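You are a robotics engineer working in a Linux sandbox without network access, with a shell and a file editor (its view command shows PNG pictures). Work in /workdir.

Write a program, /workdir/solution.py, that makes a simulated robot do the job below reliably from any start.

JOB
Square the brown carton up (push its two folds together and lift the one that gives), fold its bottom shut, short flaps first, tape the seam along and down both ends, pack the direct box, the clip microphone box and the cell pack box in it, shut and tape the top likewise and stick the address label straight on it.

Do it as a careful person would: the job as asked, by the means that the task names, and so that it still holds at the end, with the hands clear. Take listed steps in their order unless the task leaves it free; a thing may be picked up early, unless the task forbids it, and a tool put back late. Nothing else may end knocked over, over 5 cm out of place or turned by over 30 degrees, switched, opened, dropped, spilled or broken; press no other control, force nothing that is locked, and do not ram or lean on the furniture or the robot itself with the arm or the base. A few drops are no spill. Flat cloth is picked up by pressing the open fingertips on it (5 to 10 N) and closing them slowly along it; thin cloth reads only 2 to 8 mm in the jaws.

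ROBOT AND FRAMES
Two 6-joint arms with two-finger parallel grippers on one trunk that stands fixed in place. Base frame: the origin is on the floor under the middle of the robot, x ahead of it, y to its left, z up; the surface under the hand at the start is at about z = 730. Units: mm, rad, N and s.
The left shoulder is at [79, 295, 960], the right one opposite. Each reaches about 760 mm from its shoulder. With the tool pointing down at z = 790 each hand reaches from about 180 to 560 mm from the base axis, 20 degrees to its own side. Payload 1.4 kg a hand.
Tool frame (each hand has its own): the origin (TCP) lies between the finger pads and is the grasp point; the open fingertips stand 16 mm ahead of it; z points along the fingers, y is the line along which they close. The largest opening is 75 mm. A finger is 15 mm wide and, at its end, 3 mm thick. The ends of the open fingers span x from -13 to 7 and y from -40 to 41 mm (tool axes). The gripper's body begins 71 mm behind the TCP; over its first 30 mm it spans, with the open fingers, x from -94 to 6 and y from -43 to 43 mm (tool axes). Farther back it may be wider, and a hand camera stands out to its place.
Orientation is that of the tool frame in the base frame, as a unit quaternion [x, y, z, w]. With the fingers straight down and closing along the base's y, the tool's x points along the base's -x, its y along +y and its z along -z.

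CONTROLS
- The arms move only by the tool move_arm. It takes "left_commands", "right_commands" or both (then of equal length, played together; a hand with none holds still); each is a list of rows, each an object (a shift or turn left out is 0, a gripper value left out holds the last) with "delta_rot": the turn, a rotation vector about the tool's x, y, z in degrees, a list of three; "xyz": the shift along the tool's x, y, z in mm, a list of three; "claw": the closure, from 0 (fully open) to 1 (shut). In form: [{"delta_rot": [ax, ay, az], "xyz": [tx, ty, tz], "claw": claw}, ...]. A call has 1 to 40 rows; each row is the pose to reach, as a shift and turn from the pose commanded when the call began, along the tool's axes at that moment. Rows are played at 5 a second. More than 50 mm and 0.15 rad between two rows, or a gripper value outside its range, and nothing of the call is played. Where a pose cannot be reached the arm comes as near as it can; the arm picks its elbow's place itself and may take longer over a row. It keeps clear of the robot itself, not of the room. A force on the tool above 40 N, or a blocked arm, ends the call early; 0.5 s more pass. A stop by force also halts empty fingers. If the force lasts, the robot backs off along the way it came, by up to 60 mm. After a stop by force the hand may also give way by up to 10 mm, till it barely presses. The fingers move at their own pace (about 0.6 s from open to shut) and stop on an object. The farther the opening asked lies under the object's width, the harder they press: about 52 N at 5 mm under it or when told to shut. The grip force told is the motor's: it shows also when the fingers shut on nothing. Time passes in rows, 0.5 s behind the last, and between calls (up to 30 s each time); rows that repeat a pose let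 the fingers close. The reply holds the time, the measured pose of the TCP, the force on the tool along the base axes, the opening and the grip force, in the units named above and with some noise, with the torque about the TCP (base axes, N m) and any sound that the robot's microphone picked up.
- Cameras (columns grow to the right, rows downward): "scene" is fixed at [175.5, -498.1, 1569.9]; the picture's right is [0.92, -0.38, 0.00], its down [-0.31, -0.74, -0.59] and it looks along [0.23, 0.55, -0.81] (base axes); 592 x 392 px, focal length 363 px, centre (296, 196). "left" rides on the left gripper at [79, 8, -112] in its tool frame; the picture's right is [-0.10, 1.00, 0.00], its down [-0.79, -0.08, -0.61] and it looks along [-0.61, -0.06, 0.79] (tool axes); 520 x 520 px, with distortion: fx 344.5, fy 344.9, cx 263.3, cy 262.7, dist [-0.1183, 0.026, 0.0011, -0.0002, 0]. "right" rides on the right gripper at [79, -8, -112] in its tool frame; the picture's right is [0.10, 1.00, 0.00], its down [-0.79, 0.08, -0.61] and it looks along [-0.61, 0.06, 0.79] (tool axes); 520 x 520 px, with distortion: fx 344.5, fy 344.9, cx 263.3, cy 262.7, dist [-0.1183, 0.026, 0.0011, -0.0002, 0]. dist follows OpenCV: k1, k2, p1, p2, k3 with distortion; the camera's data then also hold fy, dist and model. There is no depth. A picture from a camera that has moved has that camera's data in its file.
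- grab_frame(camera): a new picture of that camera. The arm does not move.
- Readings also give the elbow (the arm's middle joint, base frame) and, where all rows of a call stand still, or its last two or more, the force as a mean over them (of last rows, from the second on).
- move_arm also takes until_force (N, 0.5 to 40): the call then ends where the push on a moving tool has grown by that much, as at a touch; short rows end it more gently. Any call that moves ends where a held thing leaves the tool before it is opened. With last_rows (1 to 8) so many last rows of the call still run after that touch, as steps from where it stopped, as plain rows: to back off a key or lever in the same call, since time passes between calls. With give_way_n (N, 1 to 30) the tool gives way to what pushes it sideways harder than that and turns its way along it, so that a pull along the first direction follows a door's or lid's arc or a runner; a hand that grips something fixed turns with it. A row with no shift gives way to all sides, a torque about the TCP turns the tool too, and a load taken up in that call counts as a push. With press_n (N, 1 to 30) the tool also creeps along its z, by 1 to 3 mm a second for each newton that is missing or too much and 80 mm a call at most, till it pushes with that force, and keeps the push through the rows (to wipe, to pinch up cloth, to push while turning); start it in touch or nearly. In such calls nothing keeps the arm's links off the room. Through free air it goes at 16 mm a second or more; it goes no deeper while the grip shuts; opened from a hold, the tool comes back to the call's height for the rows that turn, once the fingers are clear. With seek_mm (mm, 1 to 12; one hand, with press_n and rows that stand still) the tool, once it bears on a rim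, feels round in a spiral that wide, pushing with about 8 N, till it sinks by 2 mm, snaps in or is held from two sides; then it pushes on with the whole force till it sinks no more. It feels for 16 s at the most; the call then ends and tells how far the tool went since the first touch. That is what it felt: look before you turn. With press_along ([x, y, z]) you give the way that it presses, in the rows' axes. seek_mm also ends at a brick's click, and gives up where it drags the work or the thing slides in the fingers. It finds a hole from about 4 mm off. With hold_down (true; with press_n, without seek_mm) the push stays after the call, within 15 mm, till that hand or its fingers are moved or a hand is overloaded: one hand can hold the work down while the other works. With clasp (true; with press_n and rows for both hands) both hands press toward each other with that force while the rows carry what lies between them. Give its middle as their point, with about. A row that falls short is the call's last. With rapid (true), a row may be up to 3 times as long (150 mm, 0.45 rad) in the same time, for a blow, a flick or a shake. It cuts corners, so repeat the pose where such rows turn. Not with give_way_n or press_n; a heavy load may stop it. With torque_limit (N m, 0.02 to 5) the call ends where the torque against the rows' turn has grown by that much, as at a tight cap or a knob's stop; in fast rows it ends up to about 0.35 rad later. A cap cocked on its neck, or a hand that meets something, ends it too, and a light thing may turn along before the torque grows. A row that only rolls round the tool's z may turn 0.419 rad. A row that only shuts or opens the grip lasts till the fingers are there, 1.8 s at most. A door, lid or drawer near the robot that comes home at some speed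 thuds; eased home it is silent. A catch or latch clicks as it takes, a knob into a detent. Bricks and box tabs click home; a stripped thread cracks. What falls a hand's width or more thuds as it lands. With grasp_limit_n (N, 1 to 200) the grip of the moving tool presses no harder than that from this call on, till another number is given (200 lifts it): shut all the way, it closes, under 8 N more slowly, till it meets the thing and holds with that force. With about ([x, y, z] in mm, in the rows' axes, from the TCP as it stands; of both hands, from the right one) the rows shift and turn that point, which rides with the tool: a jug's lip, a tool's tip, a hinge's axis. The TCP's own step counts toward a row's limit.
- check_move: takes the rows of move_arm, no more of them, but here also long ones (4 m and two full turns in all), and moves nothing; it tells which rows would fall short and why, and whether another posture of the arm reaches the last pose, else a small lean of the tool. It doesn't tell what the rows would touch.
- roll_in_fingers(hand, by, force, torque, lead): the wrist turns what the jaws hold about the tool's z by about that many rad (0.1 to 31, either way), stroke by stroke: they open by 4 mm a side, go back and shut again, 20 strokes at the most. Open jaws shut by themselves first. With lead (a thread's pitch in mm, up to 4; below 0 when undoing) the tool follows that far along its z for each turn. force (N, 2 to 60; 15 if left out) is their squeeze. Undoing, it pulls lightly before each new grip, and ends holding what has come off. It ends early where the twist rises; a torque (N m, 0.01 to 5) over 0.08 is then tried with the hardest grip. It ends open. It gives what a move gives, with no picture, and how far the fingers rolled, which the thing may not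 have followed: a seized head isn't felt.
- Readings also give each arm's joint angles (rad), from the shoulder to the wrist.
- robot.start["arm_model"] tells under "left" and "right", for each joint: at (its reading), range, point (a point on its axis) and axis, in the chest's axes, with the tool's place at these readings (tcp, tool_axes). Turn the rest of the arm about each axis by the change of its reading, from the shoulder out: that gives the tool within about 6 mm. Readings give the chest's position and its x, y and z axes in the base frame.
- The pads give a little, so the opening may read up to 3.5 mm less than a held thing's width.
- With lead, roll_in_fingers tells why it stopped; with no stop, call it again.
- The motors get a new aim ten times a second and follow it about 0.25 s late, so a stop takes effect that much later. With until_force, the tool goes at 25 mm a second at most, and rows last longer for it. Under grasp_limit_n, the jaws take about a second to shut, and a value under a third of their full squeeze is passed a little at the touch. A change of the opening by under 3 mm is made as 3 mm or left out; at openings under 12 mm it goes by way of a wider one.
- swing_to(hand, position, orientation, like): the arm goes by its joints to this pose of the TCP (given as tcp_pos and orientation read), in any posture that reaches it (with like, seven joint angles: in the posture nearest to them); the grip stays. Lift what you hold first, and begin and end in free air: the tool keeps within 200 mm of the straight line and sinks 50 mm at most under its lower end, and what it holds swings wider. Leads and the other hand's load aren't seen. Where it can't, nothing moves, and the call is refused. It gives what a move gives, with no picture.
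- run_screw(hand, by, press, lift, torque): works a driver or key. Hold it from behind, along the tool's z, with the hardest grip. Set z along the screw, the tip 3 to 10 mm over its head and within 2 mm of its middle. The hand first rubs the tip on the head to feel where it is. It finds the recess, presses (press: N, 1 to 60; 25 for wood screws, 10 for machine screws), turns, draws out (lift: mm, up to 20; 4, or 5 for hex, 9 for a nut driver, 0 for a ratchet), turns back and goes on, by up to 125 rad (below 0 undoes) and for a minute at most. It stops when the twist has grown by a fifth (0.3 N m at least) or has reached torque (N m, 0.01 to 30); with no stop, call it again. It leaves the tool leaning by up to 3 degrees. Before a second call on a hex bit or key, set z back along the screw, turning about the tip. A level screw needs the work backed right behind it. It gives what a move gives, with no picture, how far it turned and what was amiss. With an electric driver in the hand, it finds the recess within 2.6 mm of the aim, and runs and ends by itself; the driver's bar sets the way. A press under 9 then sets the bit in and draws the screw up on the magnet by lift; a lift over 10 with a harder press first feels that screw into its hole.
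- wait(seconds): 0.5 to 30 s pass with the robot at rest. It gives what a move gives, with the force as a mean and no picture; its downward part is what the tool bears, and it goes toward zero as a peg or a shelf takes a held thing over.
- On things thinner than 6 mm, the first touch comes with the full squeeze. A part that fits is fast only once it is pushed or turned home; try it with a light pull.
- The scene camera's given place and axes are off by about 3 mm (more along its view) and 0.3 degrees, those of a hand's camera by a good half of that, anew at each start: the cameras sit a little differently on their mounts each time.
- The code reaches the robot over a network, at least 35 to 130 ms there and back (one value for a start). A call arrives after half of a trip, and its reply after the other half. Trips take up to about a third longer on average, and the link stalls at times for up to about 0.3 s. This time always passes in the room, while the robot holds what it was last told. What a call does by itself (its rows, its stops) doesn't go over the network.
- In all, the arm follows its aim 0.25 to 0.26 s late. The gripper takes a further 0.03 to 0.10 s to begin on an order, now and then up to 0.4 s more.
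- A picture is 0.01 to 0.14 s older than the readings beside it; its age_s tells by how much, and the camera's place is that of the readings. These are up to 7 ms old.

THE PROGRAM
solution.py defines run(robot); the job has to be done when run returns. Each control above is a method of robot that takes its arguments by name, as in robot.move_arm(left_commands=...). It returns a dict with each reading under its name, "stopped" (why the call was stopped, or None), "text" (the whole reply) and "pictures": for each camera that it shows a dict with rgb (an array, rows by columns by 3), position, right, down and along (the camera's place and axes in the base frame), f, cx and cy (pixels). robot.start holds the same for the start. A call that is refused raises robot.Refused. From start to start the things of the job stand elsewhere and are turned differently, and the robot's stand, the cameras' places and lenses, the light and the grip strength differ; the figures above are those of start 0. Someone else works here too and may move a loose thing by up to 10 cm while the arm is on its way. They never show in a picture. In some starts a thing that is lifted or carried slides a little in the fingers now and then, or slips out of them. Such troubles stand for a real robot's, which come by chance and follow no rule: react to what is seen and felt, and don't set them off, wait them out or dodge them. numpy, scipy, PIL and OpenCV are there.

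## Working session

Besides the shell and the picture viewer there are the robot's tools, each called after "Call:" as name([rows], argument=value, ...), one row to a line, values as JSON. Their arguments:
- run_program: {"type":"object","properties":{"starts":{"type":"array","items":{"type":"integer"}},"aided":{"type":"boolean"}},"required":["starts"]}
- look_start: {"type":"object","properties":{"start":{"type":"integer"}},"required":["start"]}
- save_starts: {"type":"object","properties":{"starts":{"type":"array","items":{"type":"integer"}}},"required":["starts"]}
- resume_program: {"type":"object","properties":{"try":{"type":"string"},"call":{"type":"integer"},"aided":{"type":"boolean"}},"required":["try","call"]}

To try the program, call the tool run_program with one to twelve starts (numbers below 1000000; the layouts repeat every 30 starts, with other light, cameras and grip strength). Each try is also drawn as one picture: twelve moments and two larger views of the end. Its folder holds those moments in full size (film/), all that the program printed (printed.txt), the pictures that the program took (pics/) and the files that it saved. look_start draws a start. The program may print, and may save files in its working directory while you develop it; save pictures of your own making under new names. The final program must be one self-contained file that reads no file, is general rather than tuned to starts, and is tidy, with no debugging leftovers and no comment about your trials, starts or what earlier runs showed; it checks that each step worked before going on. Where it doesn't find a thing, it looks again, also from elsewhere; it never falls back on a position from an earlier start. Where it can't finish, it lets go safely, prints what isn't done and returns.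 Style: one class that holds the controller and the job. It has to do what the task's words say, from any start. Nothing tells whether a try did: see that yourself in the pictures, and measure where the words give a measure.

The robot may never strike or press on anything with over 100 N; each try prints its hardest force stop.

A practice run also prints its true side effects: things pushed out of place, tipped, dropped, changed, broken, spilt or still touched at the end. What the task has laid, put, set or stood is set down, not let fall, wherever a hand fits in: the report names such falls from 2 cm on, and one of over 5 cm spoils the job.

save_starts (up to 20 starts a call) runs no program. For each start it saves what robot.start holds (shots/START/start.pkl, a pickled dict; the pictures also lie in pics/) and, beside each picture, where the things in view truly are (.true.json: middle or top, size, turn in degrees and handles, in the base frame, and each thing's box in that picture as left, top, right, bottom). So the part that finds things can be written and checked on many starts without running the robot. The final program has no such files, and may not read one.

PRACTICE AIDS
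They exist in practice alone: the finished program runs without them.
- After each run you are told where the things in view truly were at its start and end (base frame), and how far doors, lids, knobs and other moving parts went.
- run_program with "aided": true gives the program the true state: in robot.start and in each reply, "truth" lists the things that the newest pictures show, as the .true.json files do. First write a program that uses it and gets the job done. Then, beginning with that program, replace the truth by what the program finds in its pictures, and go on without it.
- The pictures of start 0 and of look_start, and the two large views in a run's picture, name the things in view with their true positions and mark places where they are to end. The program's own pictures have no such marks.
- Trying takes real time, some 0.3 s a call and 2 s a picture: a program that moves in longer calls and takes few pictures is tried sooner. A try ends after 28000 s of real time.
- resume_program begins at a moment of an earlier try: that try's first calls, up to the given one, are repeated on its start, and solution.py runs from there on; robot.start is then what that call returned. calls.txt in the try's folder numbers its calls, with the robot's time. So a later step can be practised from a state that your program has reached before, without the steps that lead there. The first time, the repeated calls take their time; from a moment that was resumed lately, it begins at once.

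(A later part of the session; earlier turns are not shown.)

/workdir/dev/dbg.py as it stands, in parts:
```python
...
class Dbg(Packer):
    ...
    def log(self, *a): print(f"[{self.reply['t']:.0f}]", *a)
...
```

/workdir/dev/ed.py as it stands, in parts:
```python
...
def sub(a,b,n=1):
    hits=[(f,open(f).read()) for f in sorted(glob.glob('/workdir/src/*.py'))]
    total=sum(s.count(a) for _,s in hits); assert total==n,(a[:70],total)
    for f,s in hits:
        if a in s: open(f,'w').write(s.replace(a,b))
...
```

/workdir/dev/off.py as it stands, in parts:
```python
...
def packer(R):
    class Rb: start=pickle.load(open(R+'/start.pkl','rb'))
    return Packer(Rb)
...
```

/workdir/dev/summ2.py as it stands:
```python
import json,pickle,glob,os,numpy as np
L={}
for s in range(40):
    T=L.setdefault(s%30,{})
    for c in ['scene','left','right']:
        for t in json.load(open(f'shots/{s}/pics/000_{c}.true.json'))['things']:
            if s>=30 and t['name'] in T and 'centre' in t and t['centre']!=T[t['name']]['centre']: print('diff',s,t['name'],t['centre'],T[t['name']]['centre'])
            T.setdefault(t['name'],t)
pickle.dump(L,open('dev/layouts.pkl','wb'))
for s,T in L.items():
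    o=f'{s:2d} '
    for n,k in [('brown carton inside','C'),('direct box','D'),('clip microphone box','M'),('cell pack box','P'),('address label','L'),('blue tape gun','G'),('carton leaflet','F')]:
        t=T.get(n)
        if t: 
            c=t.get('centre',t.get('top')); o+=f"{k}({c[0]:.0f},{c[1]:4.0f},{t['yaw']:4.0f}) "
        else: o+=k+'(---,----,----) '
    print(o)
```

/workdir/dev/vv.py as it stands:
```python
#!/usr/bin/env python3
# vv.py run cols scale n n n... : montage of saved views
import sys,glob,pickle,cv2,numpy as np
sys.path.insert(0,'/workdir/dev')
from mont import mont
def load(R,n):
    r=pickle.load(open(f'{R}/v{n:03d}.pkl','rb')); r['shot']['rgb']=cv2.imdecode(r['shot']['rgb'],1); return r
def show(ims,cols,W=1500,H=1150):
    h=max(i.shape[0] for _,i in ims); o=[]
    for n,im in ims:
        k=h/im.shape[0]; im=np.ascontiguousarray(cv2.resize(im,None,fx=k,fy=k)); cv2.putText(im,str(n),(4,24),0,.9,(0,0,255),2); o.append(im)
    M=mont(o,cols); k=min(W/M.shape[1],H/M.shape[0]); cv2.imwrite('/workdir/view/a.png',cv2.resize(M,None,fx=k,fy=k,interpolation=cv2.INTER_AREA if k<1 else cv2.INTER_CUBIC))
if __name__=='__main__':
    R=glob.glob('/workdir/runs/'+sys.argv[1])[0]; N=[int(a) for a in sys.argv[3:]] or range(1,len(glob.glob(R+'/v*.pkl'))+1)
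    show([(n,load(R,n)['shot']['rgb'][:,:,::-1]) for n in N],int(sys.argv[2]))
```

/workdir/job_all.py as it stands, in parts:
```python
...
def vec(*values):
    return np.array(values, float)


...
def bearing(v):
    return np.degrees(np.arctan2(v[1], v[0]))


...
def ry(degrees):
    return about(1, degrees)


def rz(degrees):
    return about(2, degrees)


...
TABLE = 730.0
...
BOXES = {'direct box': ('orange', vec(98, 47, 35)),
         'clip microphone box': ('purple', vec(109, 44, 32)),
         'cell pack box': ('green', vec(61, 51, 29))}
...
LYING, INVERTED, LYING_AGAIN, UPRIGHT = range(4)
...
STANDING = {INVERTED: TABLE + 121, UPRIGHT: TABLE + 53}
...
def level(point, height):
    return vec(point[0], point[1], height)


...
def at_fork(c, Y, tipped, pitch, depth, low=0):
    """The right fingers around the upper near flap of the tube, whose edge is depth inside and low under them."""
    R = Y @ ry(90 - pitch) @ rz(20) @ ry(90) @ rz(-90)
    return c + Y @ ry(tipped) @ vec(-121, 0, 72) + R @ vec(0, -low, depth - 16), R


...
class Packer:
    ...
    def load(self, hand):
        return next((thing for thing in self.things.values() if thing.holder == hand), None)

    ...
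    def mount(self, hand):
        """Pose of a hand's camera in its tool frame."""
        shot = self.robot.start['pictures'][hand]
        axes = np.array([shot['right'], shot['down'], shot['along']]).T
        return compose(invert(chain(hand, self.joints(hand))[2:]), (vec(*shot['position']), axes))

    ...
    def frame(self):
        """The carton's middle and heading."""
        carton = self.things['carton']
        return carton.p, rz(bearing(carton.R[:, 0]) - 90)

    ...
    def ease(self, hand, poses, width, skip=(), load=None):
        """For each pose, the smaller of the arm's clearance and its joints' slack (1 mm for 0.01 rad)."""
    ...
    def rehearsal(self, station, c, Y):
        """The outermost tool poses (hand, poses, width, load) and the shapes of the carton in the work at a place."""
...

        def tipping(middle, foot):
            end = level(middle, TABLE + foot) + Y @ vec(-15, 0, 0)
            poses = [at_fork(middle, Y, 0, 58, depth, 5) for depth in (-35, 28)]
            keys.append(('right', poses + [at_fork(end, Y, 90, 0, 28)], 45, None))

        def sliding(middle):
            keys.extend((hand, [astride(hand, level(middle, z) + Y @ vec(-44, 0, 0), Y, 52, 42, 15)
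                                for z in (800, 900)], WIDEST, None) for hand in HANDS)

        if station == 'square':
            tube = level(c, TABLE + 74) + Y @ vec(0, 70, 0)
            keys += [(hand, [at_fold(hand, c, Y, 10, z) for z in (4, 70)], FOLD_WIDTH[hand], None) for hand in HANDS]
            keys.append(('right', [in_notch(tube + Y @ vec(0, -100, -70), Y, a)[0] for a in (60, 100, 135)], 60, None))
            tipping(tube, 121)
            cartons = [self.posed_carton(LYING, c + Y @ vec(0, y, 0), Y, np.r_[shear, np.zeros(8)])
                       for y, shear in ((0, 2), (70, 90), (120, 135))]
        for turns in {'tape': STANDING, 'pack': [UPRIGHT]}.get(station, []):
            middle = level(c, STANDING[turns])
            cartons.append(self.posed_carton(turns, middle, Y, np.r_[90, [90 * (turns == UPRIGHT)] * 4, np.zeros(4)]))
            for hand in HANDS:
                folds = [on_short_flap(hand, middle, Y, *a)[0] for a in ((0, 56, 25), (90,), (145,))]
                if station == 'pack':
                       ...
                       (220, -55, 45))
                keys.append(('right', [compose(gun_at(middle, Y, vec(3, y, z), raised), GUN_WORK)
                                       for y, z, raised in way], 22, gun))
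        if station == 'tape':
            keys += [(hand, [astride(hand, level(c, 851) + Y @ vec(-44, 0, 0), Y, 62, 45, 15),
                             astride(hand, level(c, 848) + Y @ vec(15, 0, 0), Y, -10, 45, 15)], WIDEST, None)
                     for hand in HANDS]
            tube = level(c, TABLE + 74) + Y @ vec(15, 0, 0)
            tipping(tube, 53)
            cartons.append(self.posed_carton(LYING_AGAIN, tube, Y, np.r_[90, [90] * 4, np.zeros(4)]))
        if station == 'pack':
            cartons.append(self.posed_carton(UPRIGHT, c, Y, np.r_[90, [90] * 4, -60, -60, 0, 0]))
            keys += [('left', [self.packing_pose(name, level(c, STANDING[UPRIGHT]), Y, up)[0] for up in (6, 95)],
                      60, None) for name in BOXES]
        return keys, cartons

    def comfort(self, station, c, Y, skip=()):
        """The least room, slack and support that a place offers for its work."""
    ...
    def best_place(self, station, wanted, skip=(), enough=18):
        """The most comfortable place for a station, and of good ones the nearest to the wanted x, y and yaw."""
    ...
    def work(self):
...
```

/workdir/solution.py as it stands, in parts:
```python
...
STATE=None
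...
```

```bash
cd /workdir && cat src/h_pack.py dev/dbg.py dev/t2.py dev/b.py dev/l.sh dev/ed.py
```

```text
    # ---------------------------------------------------------------------------------------------- packing

    def pack_box(self, name):
        box = self.things[name]
        grips, girth = self.packing_grips(box), 2 * box.parts[0].half[1]
        if self.grip_ease('left', box, grips, girth + 20).argmax():
            box.R = box.R @ rz(180)
        box = self.take('left', name, grips[0], girth, 18)

        def at(up):
            pose, place = self.packing_pose(name, *self.frame(), up)
            return place[0] - pose[1] @ box.grip[0], pose[1]

        self.approach('carton', lambda: {'left': self.bearing_load('left', at(185))}, {})
        self.check_grip('left')
        self.move({'left': [self.bearing_load('left', at(up)) for up in (140, 95)]})
        self.move({'left': self.bearing_load('left', at(14))}, step=15, hold=2)
        self.move({'left': at(6)}, step=5, hold=1)
        self.grip('left', girth + 6)
        self.packed.append(name)
        box.holder = None
        box.p, box.R = self.packing_pose(name, *self.frame(), 0)[1][0], self.frame()[1] @ rz(90)
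        self.move({'left': at(35)}, step=15)
        if name == 'direct box':
            self.nudge(box)
        self.move({'left': [at(up) for up in (95, 140, 185)]}, hold=1)

    def nudge(self, box):
        """Pushes the first box against the near wall of the carton."""
        c, Y = self.frame()

        def at(x, up, lean):
            return tip_at(c + Y @ vec(x, -5, up - 45), Y @ ry(lean) @ rx(-3) @ rz(-90) @ DOWN)

        self.grip('left', 0)
        self.move({'left': [at(28, 52, -10), at(28, 25, -10), at(-17, 25, 6)]}, step=10, hold=1)
        self.move({'left': at(0, 50, 0)}, step=15)
        box.p = level(c + Y @ vec(-44, PACKING[box.name][0][1], 0), box.p[2])

    def pack(self):
        if not self.packed and self.things['carton'].shape[TOP:TOP + 2].min() > -15:
            self.review()
            self.park_boxes()
            self.bring('pack')
        if self.things['carton'].shape[TOP:TOP + 2].max() > -15:
            self.bend_flaps_out()
        for name in BOXES:
            if name not in self.packed:
                self.pack_box(name)

    # -------------------------------------------------------------------------------------------- labelling

    def label_pick(self, hold, depth, up):
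        """The left tool's pose with its fingertips so far in from the free end of the label on the feeder."""
        feeder = self.things['feeder']
        end = LABEL_ON_FEEDER - vec(0, LABEL[0].half[1] - depth, -up)
        return tip_at(feeder.p + feeder.R @ end, feeder.R @ rz(180) @ label_axes(*hold))

    def label_lay(self, hold, y, up):
        c, Y = self.frame()
        return tip_at(c + Y @ vec(LABEL_ASIDE, y, 53 + up), Y @ label_axes(60, *hold[1:]))

    def label_hold(self):
        """The ease of the best way to pinch the label, and its pitch, skew and flip."""
        plans = []
        for hold in itertools.product((72, 80, 64, 56), range(-45, 46, 15), (0, 1)):
            pick = self.ease('left', [self.label_pick(hold, *at) for at in ((-25, 20), (13, 0), (-10, 80))], 26, ['feeder'])
            lay = self.ease('left', [self.label_lay(hold, *at) for at in ((31, 12), (30, 90), (80, 40))], 10, ['carton', *BOXES])
            ease = min(pick.min(), lay.min())
            plans.append((min(ease, 15) - 0.06 * abs(hold[1]) - 0.15 * abs(hold[0] - 72), ease, hold))
        return max(plans)[1:]

    def dab(self, y, force, up=0):
        """The right hand's aim for pressing on the label."""
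        c, Y = self.frame()
        point = c + Y @ vec(LABEL_ASIDE, y, 53 + up)
        return self.pushing('right', tip_at(point, Y @ ry(-10) @ rx(30) @ DOWN), (point, -force * UP))

    def label(self):
        """Takes the label by its free end, lays it along the seam and presses it on."""
        self.rest('right')
        hold = self.label_hold()[1]
        self.approach('feeder', lambda: {'left': self.label_pick(hold, -30, 25)}, {'left': 26})
        self.move({'left': self.label_pick(hold, -15, 0)}, hold=1)
        lead = self.settle('left', self.label_pick(hold, -15, 0))
        self.move({'left': shifted(self.label_pick(hold, 13, 0), lead)}, step=6, hold=2)
        self.grip('left', 0, grasp_limit_n=200)
        self.move({'left': [self.label_pick(hold, *at) for at in ((13, 15), (10, 45), (0, 70), (-10, 100))]}, step=5)
        label = self.things['label'] = new_thing('label', 'pale', LABEL, 0)
        label.holder, label.grip = 'left', compose(invert(tip_at(np.zeros(3), label_axes(90, *hold[1:]))), (vec(0, -32, 0), np.eye(3)))
        self.approach('carton', lambda: {'left': self.label_lay(hold, 30, 90)}, {})
        self.move({'left': self.label_lay(hold, 31, 60)}, hold=1)
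        lead = self.settle('left', self.label_lay(hold, 31, 60))
        self.move({'left': shifted(self.label_lay(hold, 31, 12), lead)}, step=5, hold=1)
        del self.things['label']
        with self.keeping('left'):
            self.travel('right', self.dab(-60, 0, 60), 0)
        self.move({'right': self.dab(-25, 0, 12)})
        self.move({'right': self.dab(-25, 5)}, step=4, hold=2)
        self.move({'left': shifted(self.label_lay(hold, 31, 14), lead)}, width={'left': 10}, hold=3)
        self.move({'left': [shifted(self.label_lay(hold, *at), lead) for at in ((42, 14), (70, 20), (90, 60))]}, step=5)
        self.labelled = True
        with self.keeping('right'):
            self.rest('left')
        self.move({'right': self.dab(-25, 0, 20)}, step=10)
        for y in (0, 20, 38):
            self.move({'right': self.dab(y, 0, 20)})
            self.move({'right': self.dab(y, 5)}, step=5, hold=2)
            self.move({'right': self.dab(y, 0, 20)}, step=10)
        self.rest('right')


# ================================================================ dev only
import os, sys, pickle, base64, zlib, time, traceback
np.set_printoptions(suppress=True, linewidth=200, precision=1)
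if os.path.exists('.link'): sys.stdout = open('log.txt', 'w', buffering=1)
KNOWN = {'stops so far', 'stopped', 'text', 't', 'truth', 'pictures', 'chest position', 'chest axes', 'heard'} | {h + k for h in HANDS for k in ('_tcp_pos', '_orientation', '_contact_force', '_wrist_torque', '_width', '_gripper_force', '_joint angles', '_elbow')}
class Dbg(Packer):
    npic = 0; truth = {}; fresh = {}
    def log(self, *a): print(f"[{self.reply['t']:.0f}]", *a)
    def call(self, control, **a):
        r = super().call(control, **a)
        ex = {k: v for k, v in r.items() if k not in KNOWN and 'joints allow' not in k and 'mean force' not in k}
        if r.get('stopped'): self.log('STOP', str(r['stopped'])[:150], [f.name for f in traceback.extract_stack()[-7:-2]])
        elif ex: self.log('EXTRA', str(ex)[:200], [f.name for f in traceback.extract_stack()[-7:-2]])
        return r
    def picture(self, camera):
        r = self.robot.grab_frame(camera=camera); self.npic += 1
        self.fresh = {t['name']: t for t in r.get('truth', [])}; self.truth = {**self.truth, **self.fresh}
        self.seen = {**(self.seen if getattr(self, 'seen_t', 0) == self.reply['t'] else {}), **self.fresh}; self.seen_t = self.reply['t']
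        shot = r['pictures'][camera]
        rec = dict(camera=camera, shot={**shot, 'rgb': cv2.imencode('.png', shot['rgb'])[1]}, reply={k: v for k, v in self.reply.items() if k not in ('pictures', 'truth', 'text')}, truth=self.fresh, error=copy.deepcopy(self.error), things=copy.deepcopy(self.things), where=[f.name for f in traceback.extract_stack()[-6:-1]])
        pickle.dump(rec, open(f'v{self.npic:03d}.pkl', 'wb'))
        v = self.view_of(camera, shot); v.n = self.npic
        return v
    def carton_truth(self, T):
        a = 90
        for n, f in (('left wall', lambda v: v), ('right wall', lambda v: v), ('back wall', lambda v: 180 - v)):
            if 'brown carton ' + n in T: a = f(T['brown carton ' + n]['now'])
        e = vec(-cos(a), sin(a), 0); O = {'front': vec(0, -2, 0), 'back': vec(0, 2, 0), 'left': 2 * np.cross(e, UP), 'right': -2 * np.cross(e, UP)}
        M = []; Q = []; s = f'a{a:.0f}'
        for w, m in {'left': vec(100, 0, 0), 'right': vec(-100, 0, 0), 'front': -70 * e, 'back': 70 * e}.items():
            t = T.get('brown carton' if w == 'front' else f'brown carton {w} wall')
            if t: M.append(m + O[w]); Q.append(t['centre'])
            for end, sg in (('top', 1), ('bottom', -1)):
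                t = T.get(f'brown carton {w} {end} flap')
                if t: M.append(m + O[w] + vec(0, 0, sg * (51 if w in ('front', 'back') else 47))); Q.append(t['pivot'])
        for end in ('bottom', 'top'): s += ' ' + end[0] + '/'.join(f"{T[k]['now']:.0f}" if k in T else '?' for k in [f'brown carton {w} {end} flap' for w in ('left', 'right', 'front', 'back')])
        M = np.array(M); Q = np.array(Q, float)
        if len(M) < 3: return None, None, s
        R = Rotation.align_vectors(Q - Q.mean(0), M - M.mean(0))[0].as_matrix(); return Q.mean(0) - R @ M.mean(0), R, s
    def versus(self, thing):
        T = self.seen; o = f'{fmt(thing.p)}'
        if thing.name == 'carton':
            p, R, s = self.carton_truth(T); o += f" y{bearing(thing.R[:, 0]) - 90:.0f} s{thing.shape[0]:.0f}"
            if p is not None: o += f" e{fmt(thing.p - p)}{fmt(np.degrees(turn_between(np.eye(3), thing.R @ R.T)))} {s}"
        elif NAMES.get(thing.name, thing.name) in T:
            t = T[NAMES.get(thing.name, thing.name)]; o += f" e{fmt(thing.p - t['centre'])}"
            if not thing.holder: o += f" {wrap(bearing(thing.R[:, 0]) - t['yaw'], 180):.0f} tilt{t.get('tilt')}"
        return o
    def place(self, thing, views, *a, **k):
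        old = thing.p; r = super().place(thing, views, *a, **k)
        if VERBOSE or not r or thing.name == 'carton' or np.linalg.norm(thing.p - old) > 5:
            self.log(' see', thing.name[:6], ','.join(f'{v.camera[0]}{v.n}' for v in views), 'ok' if r else 'NO', f'm{thing.match:.2f} d{thing.doubt:.1f}', self.versus(thing))
        return r
    def check_grip(self, hand):
        t = self.load(hand); old = t.grip; super().check_grip(hand)
        p, R = compose(t.grip, invert(old)); self.log(' grip', t.name[:6], f'v{self.npic} m{t.match:.2f} d{t.doubt:.1f} by{fmt(t.grip[0] - old[0])} {np.degrees(np.linalg.norm(turn_between(np.eye(3), R))):.0f}deg', self.versus(t))
    def lagging(self, *a):
        r = super().lagging(*a); self.log(f' lag {r:.1f}'); return r
    def checkpoint(self, name):
        s = {k: v for k, v in vars(self).items() if k not in ('robot', 'reply', 'truth', 'fresh', 'seen')}
        pickle.dump(dict(t=self.reply['t'], state=s), open(f'ck_{name}.pkl', 'wb'))
    def attempt(self, name, step):
        names = [n for n, _ in self.steps()]
        if name in names:
            k = names.index(name)
            if k < self.first: return True
            if k >= LAST: raise SystemExit
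            self.first = k; self.checkpoint(k); self.log('==', k, name, f'cpu{time.process_time():.0f}')
        def run():
            try: step()
            except RuntimeError as e:
                self.log('TROUBLE', e, [f.name for f in traceback.extract_tb(e.__traceback__)[1:]]); self.troubles += 1
                self.picture('scene')
                if self.troubles > TROUBLES: raise SystemExit
                raise
        return super().attempt(name, run)
    first = 0; troubles = 0; seen = {}
NAMES = {'gun': 'blue tape gun', 'feeder': 'label feeder', 'label': 'address label'}
VERBOSE = False; LAST = 99; TROUBLES = 0
def fmt(v): return '(' + ' '.join(f'{x:.0f}'.replace('-0', '0') if abs(x) < .5 else f'{x:.0f}' for x in v) + ')'
def traced(name):
    def f(self, *a, **k):
        self.log(name, *[x if isinstance(x, str) else fmt(x[0]) for x in a if isinstance(x, str) or (isinstance(x, tuple) and len(x) == 2 and name != 'take')])
        return getattr(Packer, name)(self, *a, **k)
    setattr(Dbg, name, f)
for n in 'take set_down raise_fold tip_by_flap tip_by_clasp slide fold_short_flaps fold_long_flaps bend_flaps_out lay_tape recover views_around'.split(): traced(n)
def main(robot):
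    d = Dbg(robot)
    if STATE: vars(d).update(pickle.loads(zlib.decompress(base64.b64decode(STATE)))['state']); d.troubles = 0
    else: pickle.dump(dict(robot.start), open('start.pkl', 'wb'))
    return d
def run(robot):
    d = main(robot)
    try: d.work()
    except SystemExit: pass
    d.log('end', f'cpu{time.process_time():.0f}', {k: fmt(np.r_[v[0][:2], bearing(v[1][:, 0])]) for k, v in d.stations.items()})
    t = d.truth.get('address label'); print(t and {k: t.get(k) for k in ('centre', 'yaw', 'tilt', 'foot_top_z')})
#!/usr/bin/env python3
# b.py final | b.py tN [run stage] : builds solution.py
import sys,glob,base64,zlib,pickle
s=''.join(open(f).read() for f in sorted(glob.glob('/workdir/src/*.py')))
if sys.argv[1]!='final':
    s+=open('/workdir/dev/dbg.py').read()
    st='None'
    if len(sys.argv)>2:
        R=glob.glob(f'/workdir/runs/{int(sys.argv[2]):03d}_*')[0]; b=open(f'{R}/ck_{sys.argv[3]}.pkl','rb').read(); t=pickle.loads(b)['t']
        n=[int(l.split()[0]) for l in open(R+'/calls.txt') if l.split()[0].isdigit() and abs(float(l.split()[1])-t)<.06 and 'grab' not in l]
        print(R.split('/')[-1],'call',n); st=repr(base64.b64encode(zlib.compress(b)))
    s+=f'\nSTATE={st}\n'+open(f'/workdir/dev/{sys.argv[1]}.py').read()
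open('/workdir/solution.py','w').write(s)
#!/bin/bash
# l.sh [lines] [run] : logs of the last run call
N=${2:-$(ls /workdir/runs | tail -1 | cut -c1-3)}
for R in /workdir/runs/${N}_*; do echo "#### ${R##*/}"; grep -v "${SKIP:-^$}" $R/log.txt | tail -${1:-200} | cut -c1-${W:-210}; tail -4 $R/printed.txt | cut -c1-200; done
import glob
def sub(a,b,n=1):
    hits=[(f,open(f).read()) for f in sorted(glob.glob('/workdir/src/*.py'))]
    total=sum(s.count(a) for _,s in hits); assert total==n,(a[:70],total)
    for f,s in hits:
        if a in s: open(f,'w').write(s.replace(a,b))
def method(name,new):
    """replace a whole method (or top-level function)"""
    import re
    for f in sorted(glob.glob('/workdir/src/*.py')):
        s=open(f).read(); m=re.search(r'^( *)def '+name+r'\(.*\n(?:(?:\1 +.*|)\n)*',s,re.M)
        if m:
            old=m.group(0); tail=old[len(old.rstrip('\n')):]
            open(f,'w').write(s[:m.start()]+(new.strip('\n')+tail if new else '')+s[m.end():]); return
    raise KeyError(name)
```

```bash
cd /workdir && cat dev/off.py dev/o6.py dev/o1.py; SKIP=' see ' bash dev/l.sh 8 070; python3 dev/summ2.py
```

```text
# offline helpers: load the source and saved views
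import sys,glob,pickle,cv2,numpy as np,time,copy
sys.path.insert(0,'/workdir/dev')
from vv import load,show
exec(compile(''.join(open(f).read() for f in sorted(glob.glob('/workdir/src/*.py'))),'/workdir/job_all.py','exec'))
open('/workdir/job_all.py','w').write(''.join(open(f).read() for f in sorted(glob.glob('/workdir/src/*.py'))))
np.set_printoptions(suppress=True,linewidth=200,precision=1)
def packer(R):
    class Rb: start=pickle.load(open(R+'/start.pkl','rb'))
    return Packer(Rb)
def views(P,R,N):
    V=[];T={}
    for n in N:
        r=load(R,n); P.reply=r['reply']; v=P.view_of(r['camera'],r['shot']); v.n=n; v.rec=r; V.append(v); T.update(r['truth'])
    return V,T
def draw(P,v,things=None,colour=None):
    im=cv2.cvtColor(v.hsv,cv2.COLOR_HSV2BGR); im=np.clip(im*170,0,255)
    if colour: im=.3*im+tint(v,colour)[0][...,None]*170
    im[v.hidden>0]=im[v.hidden>0]*.6+(60,0,0); im=cv2.resize(im.astype('u1'),None,fx=2,fy=2)
    for t in (things if things is not None else list(P.things.values())+([P.table] if P.table else [])):
        for p in outline(v,t,4)[3]: cv2.circle(im,tuple(int(a) for a in (p*2+.5)*8),8,(0,0,255),-1,shift=3)
    return im
NAMES={'gun':'blue tape gun','feeder':'label feeder','leaflet':'carton leaflet',**{n:n for n in BOXES}}
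def carton_truth(T):
    a=90
    for n,f in(('left wall',lambda v:v),('right wall',lambda v:v),('back wall',lambda v:180-v)):
        if 'brown carton '+n in T: a=f(T['brown carton '+n]['now'])
    e=vec(-cos(a),sin(a),0); W={'front':-70*e,'back':70*e,'left':vec(100,0,0),'right':vec(-100,0,0)}; M=[];Q=[]
    for w,m in W.items():
        t=T.get('brown carton' if w=='front' else f'brown carton {w} wall')
        if t: M.append(m+{'front':vec(0,-2,0),'back':vec(0,2,0),'left':2*np.cross(e,UP),'right':-2*np.cross(e,UP)}[w]); Q.append(t['centre'])
        for end,sg in(('top',1),('bottom',-1)):
            t=T.get(f'brown carton {w} {end} flap')
            if t: M.append(m+{'front':vec(0,-2,0),'back':vec(0,2,0),'left':2*np.cross(e,UP),'right':-2*np.cross(e,UP)}[w]+vec(0,0,sg*(51 if w in('front','back') else 47))); Q.append(t['pivot'])
    M=np.array(M);Q=np.array(Q,float)
    if len(M)<3: return None
    R=Rotation.align_vectors(Q-Q.mean(0),M-M.mean(0))[0].as_matrix(); return Q.mean(0)-R@M.mean(0),R,a
# station choice on all layouts from saved surveys
from off import *
def setup(R):
    P=packer(R); P.error,P.things,P.table,T=pickle.load(open(R+'/survey.pkl','rb')); P.unseen=[part(P.table.p+P.table.R@vec(780,0,0),(100,1500,900),P.table.R)]
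    P.aim={h:P.resting(h) for h in HANDS}; return P
def fmt(c,Y): return f"({c[0]:.0f},{c[1]:.0f},{bearing(Y[:,0]):.0f})"
def one(R):
    P=setup(R); t=time.process_time(); P.choose_stations()
    o=f"{R.split('start')[-1]:>2} {time.process_time()-t:.0f}s flat{fmt(*P.frame())}"
    for k,v in P.stations.items(): o+=f" {k[0]}{fmt(*v)}{P.comfort(k,*v,['gun']):.0f}"
    def carry(place): g=P.things['gun']; nonlocal o; o+=f" gun e{P.grip_ease('right',g,[GUN_CARRY],66)[0]:.0f}"; g.p,g.R=place; o+=fmt(*place)+f"{P.room_for(g,P.reserved(P.stations)):.0f}/{P.grip_ease('right',g,[GUN_CARRY,GUN_WORK],66).min():.0f}"
    def transfer(hand,name,plan): b=P.things[name]; b.p,b.R=plan[3]; nonlocal o; o+=f" {hand[0].upper()}{name[:2]}{fmt(*plan[3])}"
    P.carry_gun=carry; P.transfer=transfer; P.rest=lambda *a:0
    try: P.ready_gun()
    except RuntimeError as e: o+=' '+str(e)
    P.park_boxes(); res=P.reserved(P.stations)
    o+=' ='+' '.join(f"{P.room_for(P.things[n],res):.0f}/{P.readiness(P.things[n]):.0f}" for n in BOXES)+f" {time.process_time()-t:.0f}s"
    pushes=flat_pushes(); wanted=min(P.comfort('square',*P.stations['square'])-5,10); n=''
    for i in range(20):
        op=None if P.comfort('square',*P.frame())>wanted else P.next_push(pushes)
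        if op is None: break
        n+=op[1][0]; P.set_carton(LYING,op[4],rz(op[5]),P.things['carton'].shape)
    return o+f" push {n} {fmt(*P.frame()) if n else ''}{P.comfort('square',*P.frame()):.0f} {time.process_time()-t:.0f}s"
if __name__=='__main__':
    from multiprocessing import Pool
    RR=sorted(glob.glob('/workdir/runs/'+sys.argv[1]),key=lambda r:int(r.split('start')[-1]))
    for o in (map(one,RR) if len(RR)==1 else Pool(2).imap(one,RR)): print(o,flush=True)
from off import *
def one(R):
    P=packer(R); t=time.process_time(); V,T=views(P,R,range(1,22) if len(glob.glob(R+'/v*.pkl'))>21 else range(1,len(glob.glob(R+'/v*.pkl'))+1)); P.recognise(V)
    o=f"{R.split('_')[-1][5:]:>3} {time.process_time()-t:.0f}s"
    c=carton_truth(T); k=P.things['carton']; o+=f" C{(k.p-c[0])[:2]}{wrap(bearing(k.R[:,0])-bearing(c[1][:,0])):.1f}/{k.match:.2f}"
    for n,tn in NAMES.items():
        k=P.things.get(n)
        if not k: o+=f' {n[:2]} MISSING'; continue
        if tn not in T: o+=f' {n[:2]} ?'; continue
        o+=f" {n[:2]}{(k.p-T[tn]['centre'])[:2].round()}{wrap(bearing(k.R[:,0])-T[tn]['yaw']-90*(n=='leaflet'),180 if n in BOXES else 360):.0f}/{k.match:.1f}"
    o+=f" T{P.table.p[:2].round()}{bearing(P.table.R[:,0]):.0f}/{P.table.match:.1f}"
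    if len(sys.argv)>2 and sys.argv[2]!='-': show([(n,draw(P,V[int(n)-1])) for n in sys.argv[2:]],3)
    if len(sys.argv)>2:
        for h in HANDS: e=P.error[h]; o+=f"\n   {h[0]} dq{np.degrees(e[:6])} b{np.degrees(e[6:9])}{e[9:12]} c{np.degrees(e[12:15])}{e[15:]}"
    pickle.dump((P.error,P.things,P.table,T),open(R+'/survey.pkl','wb'))
    return ' '.join(o.replace('. ',' ').replace('.]',']').replace('[ ','[').split(' ')).replace('  ',' ').replace('0.','.')
if __name__=='__main__':
    from multiprocessing import Pool
    RR=sorted(glob.glob('/workdir/runs/'+sys.argv[1]),key=lambda r:int(r.split('start')[-1]))
    for o in (map(one,RR) if len(RR)==1 else Pool(2).imap(one,RR)): print(o,flush=True)
#### 070_start33
[0] == 0 find the things cpu0
[99] == 1 make room cpu16
[99] take right gun
[99] TROUBLE the right hand cannot reach [ 495. -553.  817.] ['prepare', 'ready_gun', 'carry_gun', 'f', 'take', 'approach', 'travel', 'posture']
[99] end cpu18 {'tape': '(429 -86 3)', 'pack': '(432 45 0)', 'square': '(428 -220 -16)'}
{'centre': [721.0, 54.0, 805.0], 'yaw': -90.0, 'tilt': 0, 'foot_top_z': [804.0, 806.0]}
#### 070_start35
[193]  grip clip m v42 m0.92 d2.0 by(0 0 0) 0deg (348 75 807) e(2 2 0)
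[193] set_down left (530 320 746)
[195]  grip clip m v43 m0.93 d2.1 by(-2 0 1) 1deg (530 322 800) e(3 1 -5)
[201] == 2 square the carton cpu23
[224] EXTRA {'right hand out of reach, approached as far as the arm can': "row 8 (row 8: the arm would meet the robot's body; short by 21.0 mm and 0.0 rad)"} ['square', 'move_flat_carton', 'approach', 'travel',
[224] TROUBLE the right arm did not arrive ['square', 'move_flat_carton', 'approach', 'travel', 'follow']
[224] end cpu25 {'tape': '(440 -86 3)', 'pack': '(410 45 0)', 'square': '(417 -160 0)'}
{'centre': [651.0, 95.0, 805.0], 'yaw': -86.0, 'tilt': 0, 'foot_top_z': [804.0, 806.0]}
#### 070_start38
[167]  grip cell p v35 m0.93 d3.0 by(0 0 0) 0deg (348 350 795) e(-2 -2 3)
[172] take left clip microphone box
[186]  grip clip m v40 m0.98 d2.0 by(0 0 0) 0deg (338 125 806) e(-3 -1 1)
[186] set_down left (470 350 746)
[188] STOP stopped in row 5 (left hand): the held thing left the tool; the commanded pose is now the measured one ['transfer', 'f', 'set_down', 'travel', 'follow']
[189] TROUBLE a move was stopped: stopped in row 5 (left hand): the held thing left the tool; the commanded pose is now the measured one ['prepare', 'park_boxes', 'transfer', 'f', 'set_down', 'travel', 'follow'
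[189] end cpu24 {'tape': '(428 -92 3)', 'pack': '(410 45 0)', 'square': '(393 -172 0)'}
{'centre': [671.0, 54.0, 805.0], 'yaw': -90.0, 'tilt': 0, 'foot_top_z': [804.0, 806.0]}
#### 070_start46
[204]  grip cell p v43 m0.93 d3.1 by(0 0 0) 0deg (291 290 796) e(-5 0 3)
[210] == 2 square the carton cpu23
[210] raise_fold
[293] == 3 shut and tape the bottom cpu24
[293] tip_by_flap (440 -86 730)
[309] TROUBLE the right hand cannot reach [512. -78. 971.] ['shut_bottom', 'turn_to', 'f', 'tip_by_flap', 'move', 'posture']
[309] end cpu25 {'tape': '(440 -86 3)', 'pack': '(420 39 0)', 'square': '(429 -157 0)'}
{'centre': [621.0, 104.0, 805.0], 'yaw': -90.0, 'tilt': 0, 'foot_top_z': [804.0, 806.0]}
diff 36 address label [604.0, 238.0, 805.0] [605.0, 238.0, 805.0]
diff 36 brown carton front top flap [506.0, 30.0, 732.0] [506.0, 29.0, 732.0]
diff 36 blue tape gun [441.0, -444.0, 759.0] [440.0, -444.0, 759.0]
diff 36 address label [604.0, 238.0, 805.0] [605.0, 238.0, 805.0]
diff 36 brown carton front top flap [506.0, 30.0, 732.0] [506.0, 29.0, 732.0]
diff 36 blue tape gun [441.0, -444.0, 759.0] [440.0, -444.0, 759.0]
diff 36 address label [604.0, 238.0, 805.0] [605.0, 238.0, 805.0]
diff 36 brown carton front top flap [506.0, 30.0, 732.0] [506.0, 29.0, 732.0]
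diff 36 blue tape gun [441.0, -444.0, 759.0] [440.0, -444.0, 759.0]
 0 C(375,-103, -88) D(346, 303, -24) M(342, 172, -60) P(452,  90,  -5) L(499, 265, -63) G(---,----,----) F(---,----,----) 
 1 C(422,-151,   0) D(501,  58, -10) M(306, 127,-127) P(489, 185,-161) L(644, 152,-113) G(462,-462,  31) F(765,-215, -89) 
 2 C(414,-232,  63) D(496, 145,-172) M(360, 142,  49) P(607,-166, 123) L(635,  45,-108) G(485,-507,  11) F(783,-374, -95) 
 3 C(493,-136, -90) D(518, 104, -93) M(439, 157,-106) P(594,  23,-115) L(721,  54, -90) G(562,-522,  10) F(---,----,----) 
 4 C(346,-190, -61) D(538,  72, 164) M(357, 216, 148) P(626,-163,  32) L(643, 101,-101) G(513,-507,   8) F(795,-261, -91) 
 5 C(412,-170, -96) D(407, 251,-124) M(346,  73, -77) P(552, 100, 179) L(651,  95, -86) G(---,----,----) F(775,-253, -93) 
 6 C(401, -49, -53) D(404, 174, -96) M(318, 242, -81) P(501, 210,-101) L(605, 238, -76) G(440,-444,  10) F(---,----,----) 
 7 C(342,-168, -87) D(480, 199,-158) M(392,  61, 113) P(582,-133,  24) L(646,  71,-106) G(517,-458,   5) F(---,----,----) 
 8 C(443,-136, -90) D(565,  63,-118) M(341, 125, -95) P(547, 190,   5) L(671,  54, -90) G(512,-522,  10) F(---,----,----) 
 9 C(433, -74, -93) D(541, 152,  86) M(397, 203, -22) P(650, -13, 153) L(699, 186,-102) G(486,-404,   9) F(---,----,----) 
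10 C(413,-284, -19) D(379, -25,  11) M(342, 203, -67) P(592, -77, -14) L(647,  62,-100) G(---,----,----) F(---,----,----) 
11 C(361, -87,-107) D(397, 335,-143) M(402, 199,-168) P(548,  88, -44) L(661, 177, -79) G(---,----,----) F(---,----,----) 
12 C(286,-177, -83) D(403, 186, 135) M(284,  18,  63) P(593, -21,  50) L(514, 127,-106) G(403,-539,  -4) F(737,-307, -92) 
13 C(455,-220, -96) D(438, -60,-179) M(414,  84,  46) P(601,  45,  -2) L(721, -46, -90) G(---,----,----) F(---,----,----) 
14 C(350, -98, -36) D(387, 261,  39) M(261, 229, -52) P(443, 138, -87) L(562, 114, -75) G(408,-405,   0) F(---,----,----) 
15 C(473,-162, -77) D(584,  73,-145) M(397, 187,  59) P(550, 212,-114) L(696, 101, -87) G(---,----,----) F(---,----,----) 
16 C(393, -86, -90) D(439, 210, 133) M(405,  83,  -1) P(526,  56,-176) L(621, 104, -90) G(462,-472,  10) F(---,----,----) 
17 C(392,-284,  -6) D(473,  82,  82) M(375,  55,  99) P(451, -54,  -3) L(571,  57, -86) G(494,-592,  29) F(---,----,----) 
18 C(392,-220, -76) D(402,  -9, 173) M(413, 102, 113) P(528,  62, 106) L(671,  33,-111) G(---,----,----) F(---,----,----) 
19 C(427,-179, -74) D(503,  94, 171) M(401,  42,  97) P(650,  32,-141) L(745,  45, -94) G(---,----,----) F(---,----,----) 
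20 C(447,-112, -89) D(400, 166, 100) M(364,  53,  -9) P(493,  96, -14) L(608, 120, -73) G(484,-485,  34) F(---,----,----) 
21 C(462,-232, -65) D(486,  46, 158) M(503, 144, 165) P(702,  64,   6) L(666, -70, -93) G(---,----,----) F(---,----,----) 
22 C(517,-229,-106) D(651,  64,  40) M(478,   1,  48) P(713, -89, -90) L(770,  62,-115) G(---,----,----) F(---,----,----) 
23 C(272,-251, -61) D(405,  66,-151) M(378, -36,-171) P(556, -94,   5) L(539,  66,-123) G(---,----,----) F(---,----,----) 
24 C(444,-314,-106) D(474,  73,-100) M(369,-133,-138) P(483, -44,-140) L(683, -33,-101) G(---,----,----) F(---,----,----) 
25 C(393,-186, -90) D(419, 144,-176) M(376,   4,  80) P(495,  60, -84) L(621,   4, -90) G(---,----,----) F(---,----,----) 
26 C(499, -74,-150) D(537, 230, 113) M(434, 133,  83) P(343,  98, 126) L(621, 104, -90) G(462,-472,  10) F(---,----,----) 
27 C(404,-106,-104) D(542,  82,  -2) M(369, 103,-163) P(496, 206,-123) L(673, 110, -94) G(---,----,----) F(---,----,----) 
28 C(393, -36, -90) D(417, 293, 174) M(318, 138,  94) P(456, 139,  41) L(621, 154, -90) G(462,-422,  10) F(---,----,----) 
29 C(486,-177,-114) D(431,  33, 121) M(359, 146,  18) P(484, 197,-159) L(715,  49, -62) G(---,----,----) F(---,----,----) 
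```

```bash
cd /workdir/dev && export OMP_NUM_THREADS=1 OPENBLAS_NUM_THREADS=1 && cat >> off.py <<'E'
def state(R,K):
    P=packer(R); vars(P).update(pickle.load(open(f'{R}/ck_{K}.pkl','rb'))['state']); return P
E
cat > o10.py <<'E'
from off import *
P=state('/workdir/runs/070_start46',3); c,Y=P.frame(); print(c,bearing(Y[:,0]))
def fork(c,Y,tipped,pitch,depth,low,skew,side=0):
    R = Y @ ry(90 - pitch) @ rz(skew) @ ry(90) @ rz(-90)
    return c + Y @ ry(tipped) @ vec(-121, side, 72) + R @ vec(0, -low, depth - 16), R
t,T=P.stations['tape']
for skew in (0,10,20,30,40,50):
    o=f'skew{skew} start'
    for cc in (c,c+vec(-30,0,0),c+vec(30,0,0)):
        o+=str(P.ease('right',[fork(cc,Y,0,58,-35,5,skew),fork(cc,Y,0,58,28,5,skew)],45,['carton']).round())
    for foot in (121,53):
      o+=f'\n   foot{foot}'
      for dx in (0,-20,-40):
        o+=str(P.ease('right',[fork(level(t,TABLE+foot+10)+vec(dx,-20,0),T,90,p,28,0,skew) for p in (0,4,8)],45,['carton']).round())
    print(o)
E
python3 o10.py; grep -n "def fork" -A8 e18.py e31.py | head -40
```

```text
[429.1 -81.2 804. ] -0.10508578388440526
skew0 start[ 1. 38.][-26.  17.][23. 54.]
   foot121[-100. -100. -100.][-100.   -8.   13.][-10.   7.  21.]
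   foot53[ 1. 22. 37.][18. 32. 44.][26. 38. 49.]
skew10 start[ 1. 44.][-28.  20.][30. 48.]
   foot121[-100. -100.   18.][-10.  13.  27.][ 8. 21. 34.]
   foot53[21. 37. 50.][31. 44. 54.][39. 50. 54.]
skew20 start[21. 30.][ 4. 27.][26. 35.]
   foot121[-100.   16.   32.][11. 26. 39.][21. 33. 45.]
   foot53[35. 48. 54.][43. 54. 54.][49. 54. 54.]
skew30 start[ 8. 18.][ 8. 13.][11. 24.]
   foot121[13. 29. 43.][24. 37. 50.][32. 44. 54.]
   foot53[46. 54. 54.][53. 54. 54.][54. 54. 54.]
skew40 start[-10.   8.][-20.   2.][ 0. 16.]
   foot121[26. 40. 53.][35. 47. 54.][42. 53. 54.]
   foot53[54. 54. 54.][54. 54. 54.][54. 54. 54.]
skew50 start[-13.   2.][-17.  -6.][-7. 11.]
   foot121[38. 50. 52.][46. 51. 52.][50. 51. 53.]
   foot53[49. 50. 52.][49. 51. 52.][50. 51. 53.]
e18.py:1:def fork(edge,pitch,gam,depth,low=0):
e18.py-2-    """right tool with the flap edge depth mm inside the tips and low mm under the middle"""
e18.py-3-    B=ry(90-pitch); R=tool(B@rz(gam)@A(1,0,0),y=B@A(0,0,-1))
e18.py-4-    return edge+R@A(0,-low,depth-16),R
e18.py-5-def run(robot):
e18.py-6-    d=Dev(robot); d.pic('scene'); c,Q,_=carton(d)
e18.py-7-    def E(a,c): return c+ry(a)@A(-121,0,72)
e18.py-8-    piv=c+A(121,0,-74)
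e18.py-9-    def C(a): return piv-ry(a)@A(121,0,-74)
```

```bash
cd /workdir/dev && export OMP_NUM_THREADS=1 OPENBLAS_NUM_THREADS=1 && python3 - <<'E'
from ed import *
sub("R = Y @ ry(90 - pitch) @ rz(20) @ ry(90) @ rz(-90)","R = Y @ ry(90 - pitch) @ rz(25) @ ry(90) @ rz(-90)")
sub("""            tipping(tube, 53)
""","""            tipping(tube, 53)
            keys.append(('right', [at_fork(level(c, STANDING[INVERTED] + 8), Y, 90, 0, 28)], 0, None))
""")
sub("""            end = level(middle, TABLE + foot) + Y @ vec(-15, 0, 0)
            poses = [at_fork(middle, Y, 0, 58, depth, 5) for depth in (-35, 28)]
            keys.append(('right', poses + [at_fork(end, Y, 90, 0, 28)], 45, None))
""","""            keys.append(('right', [at_fork(middle, Y, 0, 58, depth, 5) for depth in (-35, 28)], 45, None))
""")
sub("def tipping(middle, foot)","def tipping(middle)"); sub("tipping(tube, 121)","tipping(tube)"); sub("tipping(tube, 53)","tipping(tube)")
E
cat > o10.py <<'E'
from off import *
P=state('/workdir/runs/070_start46',3)
for x,y,a in ((440,-86,3),(437,-108,0),(425,-100,3),(410,-100,3),(410,-86,0),(425,-70,0)):
    keys,cartons=P.rehearsal('tape',vec(x,y,TABLE),rz(a))
    print(x,y,a,' '.join(h[0]+str(P.ease(h,poses,w,('table','carton','gun',*BOXES),l).round().astype(int)).replace('  ',' ') for h,poses,w,l in keys))
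c,Y=P.best_place('tape',vec(440,-110,3),['gun']); print(c,bearing(Y[:,0]),P.comfort('tape',c,Y,['gun']))
E
python3 o10.py
```

```text
440 -86 3 l[54 54 54 49 54] r[22 54 54 51 49] l[54 54 54] r[39 42 54 34 22 20 20] l[54 54 54 54 54] r[22 54 54 51 49] l[46 54] r[30 47] l[54 54 54] r[23 26 48 34 22 7 19] l[38 54] r[23 23] r[12 22] r[-100]
437 -108 0 l[54 54 54 24 54] r[20 54 54 52 50] l[54 54 54] r[35 38 54 32 20 18 18] l[54 54 54 54 54] r[20 54 54 52 50] l[52 54] r[25 43] l[54 54 54] r[18 21 44 31 20 18 17] l[44 54] r[18 28] r[ 9 19] r[14]
425 -100 3 l[54 54 54 54 54] r[14 54 54 50 48] l[54 54 54] r[34 36 54 32 21 18 18] l[54 54 54 54 54] r[14 54 54 50 48] l[45 54] r[25 44] l[54 54 54] r[16 19 42 32 20 6 18] l[37 54] r[19 26] r[ 7 15] r[16]
410 -100 3 l[54 54 54 54 54] r[13 54 54 51 49] l[54 54 54] r[30 33 54 29 17 15 13] l[54 54 54 54 54] r[13 54 54 51 49] l[30 54] r[20 40] l[54 54 54] r[11 14 38 29 18 -6 15] l[33 54] r[14 31] r[ 6 12] r[23]
410 -86 0 l[54 54 54 54 54] r[28 54 54 54 53] l[54 54 54] r[30 34 54 24 14 12 12] l[54 54 54 54 54] r[28 54 54 54 53] l[38 51] r[12 33] l[54 54 54] r[11 16 41 24 14 -2 12] l[30 54] r[ 6 43] r[14 21] r[26]
425 -70 0 l[54 54 54 54 54] r[37 54 54 54 54] l[54 54 54] r[ 35  40  54  25  16  10 -100] l[54 54 54 54 54] r[37 54 54 54 54] l[38 52] r[17 36] l[54 54 54] r[ 18  24  48  25  16 -100 -100] l[30 54] r[10 42] r[20 29] r[16]
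[ 440. -110.  730.] 1.0 7.9104928358556315
```

```bash
cd /workdir && export OMP_NUM_THREADS=1 OPENBLAS_NUM_THREADS=1 && python3 - <<'E'
s=open('dev/b.py').read()
s=s.replace("""R=glob.glob(f'/workdir/runs/{int(sys.argv[2]):03d}_*')[0];""","""R=glob.glob('/workdir/runs/'+(sys.argv[2] if '_' in sys.argv[2] else f'{int(sys.argv[2]):03d}_*'))[0];""")
open('dev/b.py','w').write(s)
s=open('dev/t2.py').read().replace("    try: d.work()","    d.stations['tape'] = vec(440, -110, TABLE), rz(1)\n    try: d.work()")
open('dev/t4.py','w').write(s)
E
python3 dev/b.py t4 070_start46 3
```

```text
070_start46 call [160]
```

Call:
resume_program(try="070_start46", call=160, aided=true)

```text
start 46: the program crashed; ended at 293 s after 0 calls; force stops 0; side effects: none; picture: runs/072_start46/film.png
truly, at the start (base frame, mm): brown carton middle [438.0, -86.0, 732.0], turned -90.0 degrees; direct box middle [439.0, 210.0, 748.0], turned 133.0 degrees; brown carton inside top [393.0, -86.0, 803.0], turned -90.0 degrees; clip microphone box middle [405.0, 83.0, 746.0], turned -1.0 degrees; cell pack box middle [526.0, 56.0, 745.0], turned -176.0 degrees; address label middle [621.0, 104.0, 805.0], turned -90.0 degrees; brown carton back bottom flap middle [352.0, -226.0, 741.0], turned to 0.0 degrees (shut 90.0, open 0.0); brown carton front bottom flap middle [352.0, -86.0, 732.0], turned to 0.0 degrees (shut 90.0, open 0.0); brown carton back wall middle [438.0, -226.0, 741.0], turned to 178.0 degrees (shut 90.0, open 0.0); brown carton left bottom flap middle [356.0, -56.0, 738.0], turned to 0.0 degrees (shut 90.0, open 0.0); brown carton left wall middle [438.0, -56.0, 738.0], turned to 2.0 degrees (shut 90.0, open 0.0); brown carton back top flap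 middle [524.0, -226.0, 741.0], turned to 0.0 degrees (shut 90.0, open 0.0); brown carton front top flap middle [524.0, -86.0, 732.0], turned to 0.0 degrees (shut 90.0, open 0.0); brown carton left top flap middle [520.0, -56.0, 738.0], turned to 0.0 degrees (shut 90.0, open 0.0); blue tape gun middle [462.0, -472.0, 759.0], turned 10.0 degrees; label feeder middle [659.0, 104.0, 767.0], turned -90.0 degrees
truly, at the end (base frame, mm): brown carton middle [439.0, -85.0, 732.0], turned -90.0 degrees; direct box middle [327.0, 380.0, 748.0], turned -180.0 degrees; brown carton inside top [394.0, -85.0, 803.0], turned -90.0 degrees; clip microphone box middle [475.0, 381.0, 746.0], turned 0.0 degrees; cell pack box middle [295.0, 290.0, 745.0], turned -90.0 degrees; address label middle [621.0, 104.0, 805.0], turned -90.0 degrees; brown carton right wall middle [439.0, -184.0, 804.0], turned to 92.1 degrees (shut 90.0, open 0.0); brown carton right bottom flap middle [356.0, -185.0, 804.0], turned to -0.0 degrees (shut 90.0, open 0.0); brown carton right top flap middle [521.0, -184.0, 804.0], turned to -0.0 degrees (shut 90.0, open 0.0); brown carton back wall middle [439.0, -80.0, 875.0], turned to 87.9 degrees (shut 90.0, open 0.0); brown carton back bottom flap middle [352.0, -80.0, 875.0], turned to 0.0 degrees (shut 90.0, open 0.0); brown carton back top flap middle [525.0, -80.0, 875.0], turned to 0.0 degrees (shut 90.0, open 0.0); brown carton front bottom flap middle [352.0, -86.0, 732.0], turned to 0.0 degrees (shut 90.0, open 0.0); brown carton front top flap middle [525.0, -85.0, 732.0], turned to 0.1 degrees (shut 90.0, open 0.0); brown carton left wall middle [438.0, 19.0, 804.0], turned to 92.1 degrees (shut 90.0, open 0.0); brown carton left bottom flap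 middle [356.0, 19.0, 804.0], turned to 0.0 degrees (shut 90.0, open 0.0)
truly, parts that move: brown carton back bottom flap turns from 90 (shut) to 0 (open) degrees: 0 at the start, 0 to 0 on the way, 0 at the end; brown carton front bottom flap turns from 90 (shut) to 0 (open) degrees: 0 at the start, 0 to 0 on the way, 0 at the end; brown carton back wall turns from 90 (shut) to 0 (open) degrees: 178 at the start, 45 to 178 on the way, 87.9 at the end; brown carton left bottom flap turns from 90 (shut) to 0 (open) degrees: 0 at the start, 0 to 0 on the way, 0 at the end; brown carton left wall turns from 90 (shut) to 0 (open) degrees: 2 at the start, 2 to 135 on the way, 92.1 at the end; brown carton back top flap turns from 90 (shut) to 0 (open) degrees: 0 at the start, 0 to 0 on the way, 0 at the end; brown carton front top flap turns from 90 (shut) to 0 (open) degrees: 0 at the start, 0 to 0.1 on the way, 0.1 at the end; brown carton left top flap turns from 90 (shut) to 0 (open) degrees: 0 at the start, 0 to 1.9 on the way, 1.3 at the end
Traceback (most recent call last):
  File "solution.py", line 2299, in run
    d = main(robot)
  File "solution.py", line 2292, in main
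    d = Dbg(robot)
  File "solution.py", line 520, in __init__
    self.mounts = {hand: self.mount(hand) for hand in HANDS}
                         ~~~~~~~~~~^^^^^^
  File "solution.py", line 1070, in mount
    shot = self.robot.start['pictures'][hand]
           ~~~~~~~~~~~~~~~~~~~~~~~~~~~~^^^^^^
KeyError: 'left'
```

```bash
cd /workdir && python3 - <<'E'
s=open('dev/dbg.py').read()
s=s.replace("    def log(self, *a):","    def mount(self, hand): return None if STATE else super().mount(hand)\n    def log(self, *a):")
open('dev/dbg.py','w').write(s)
E
python3 dev/b.py t4 070_start46 3
```

```text
070_start46 call [160]
```

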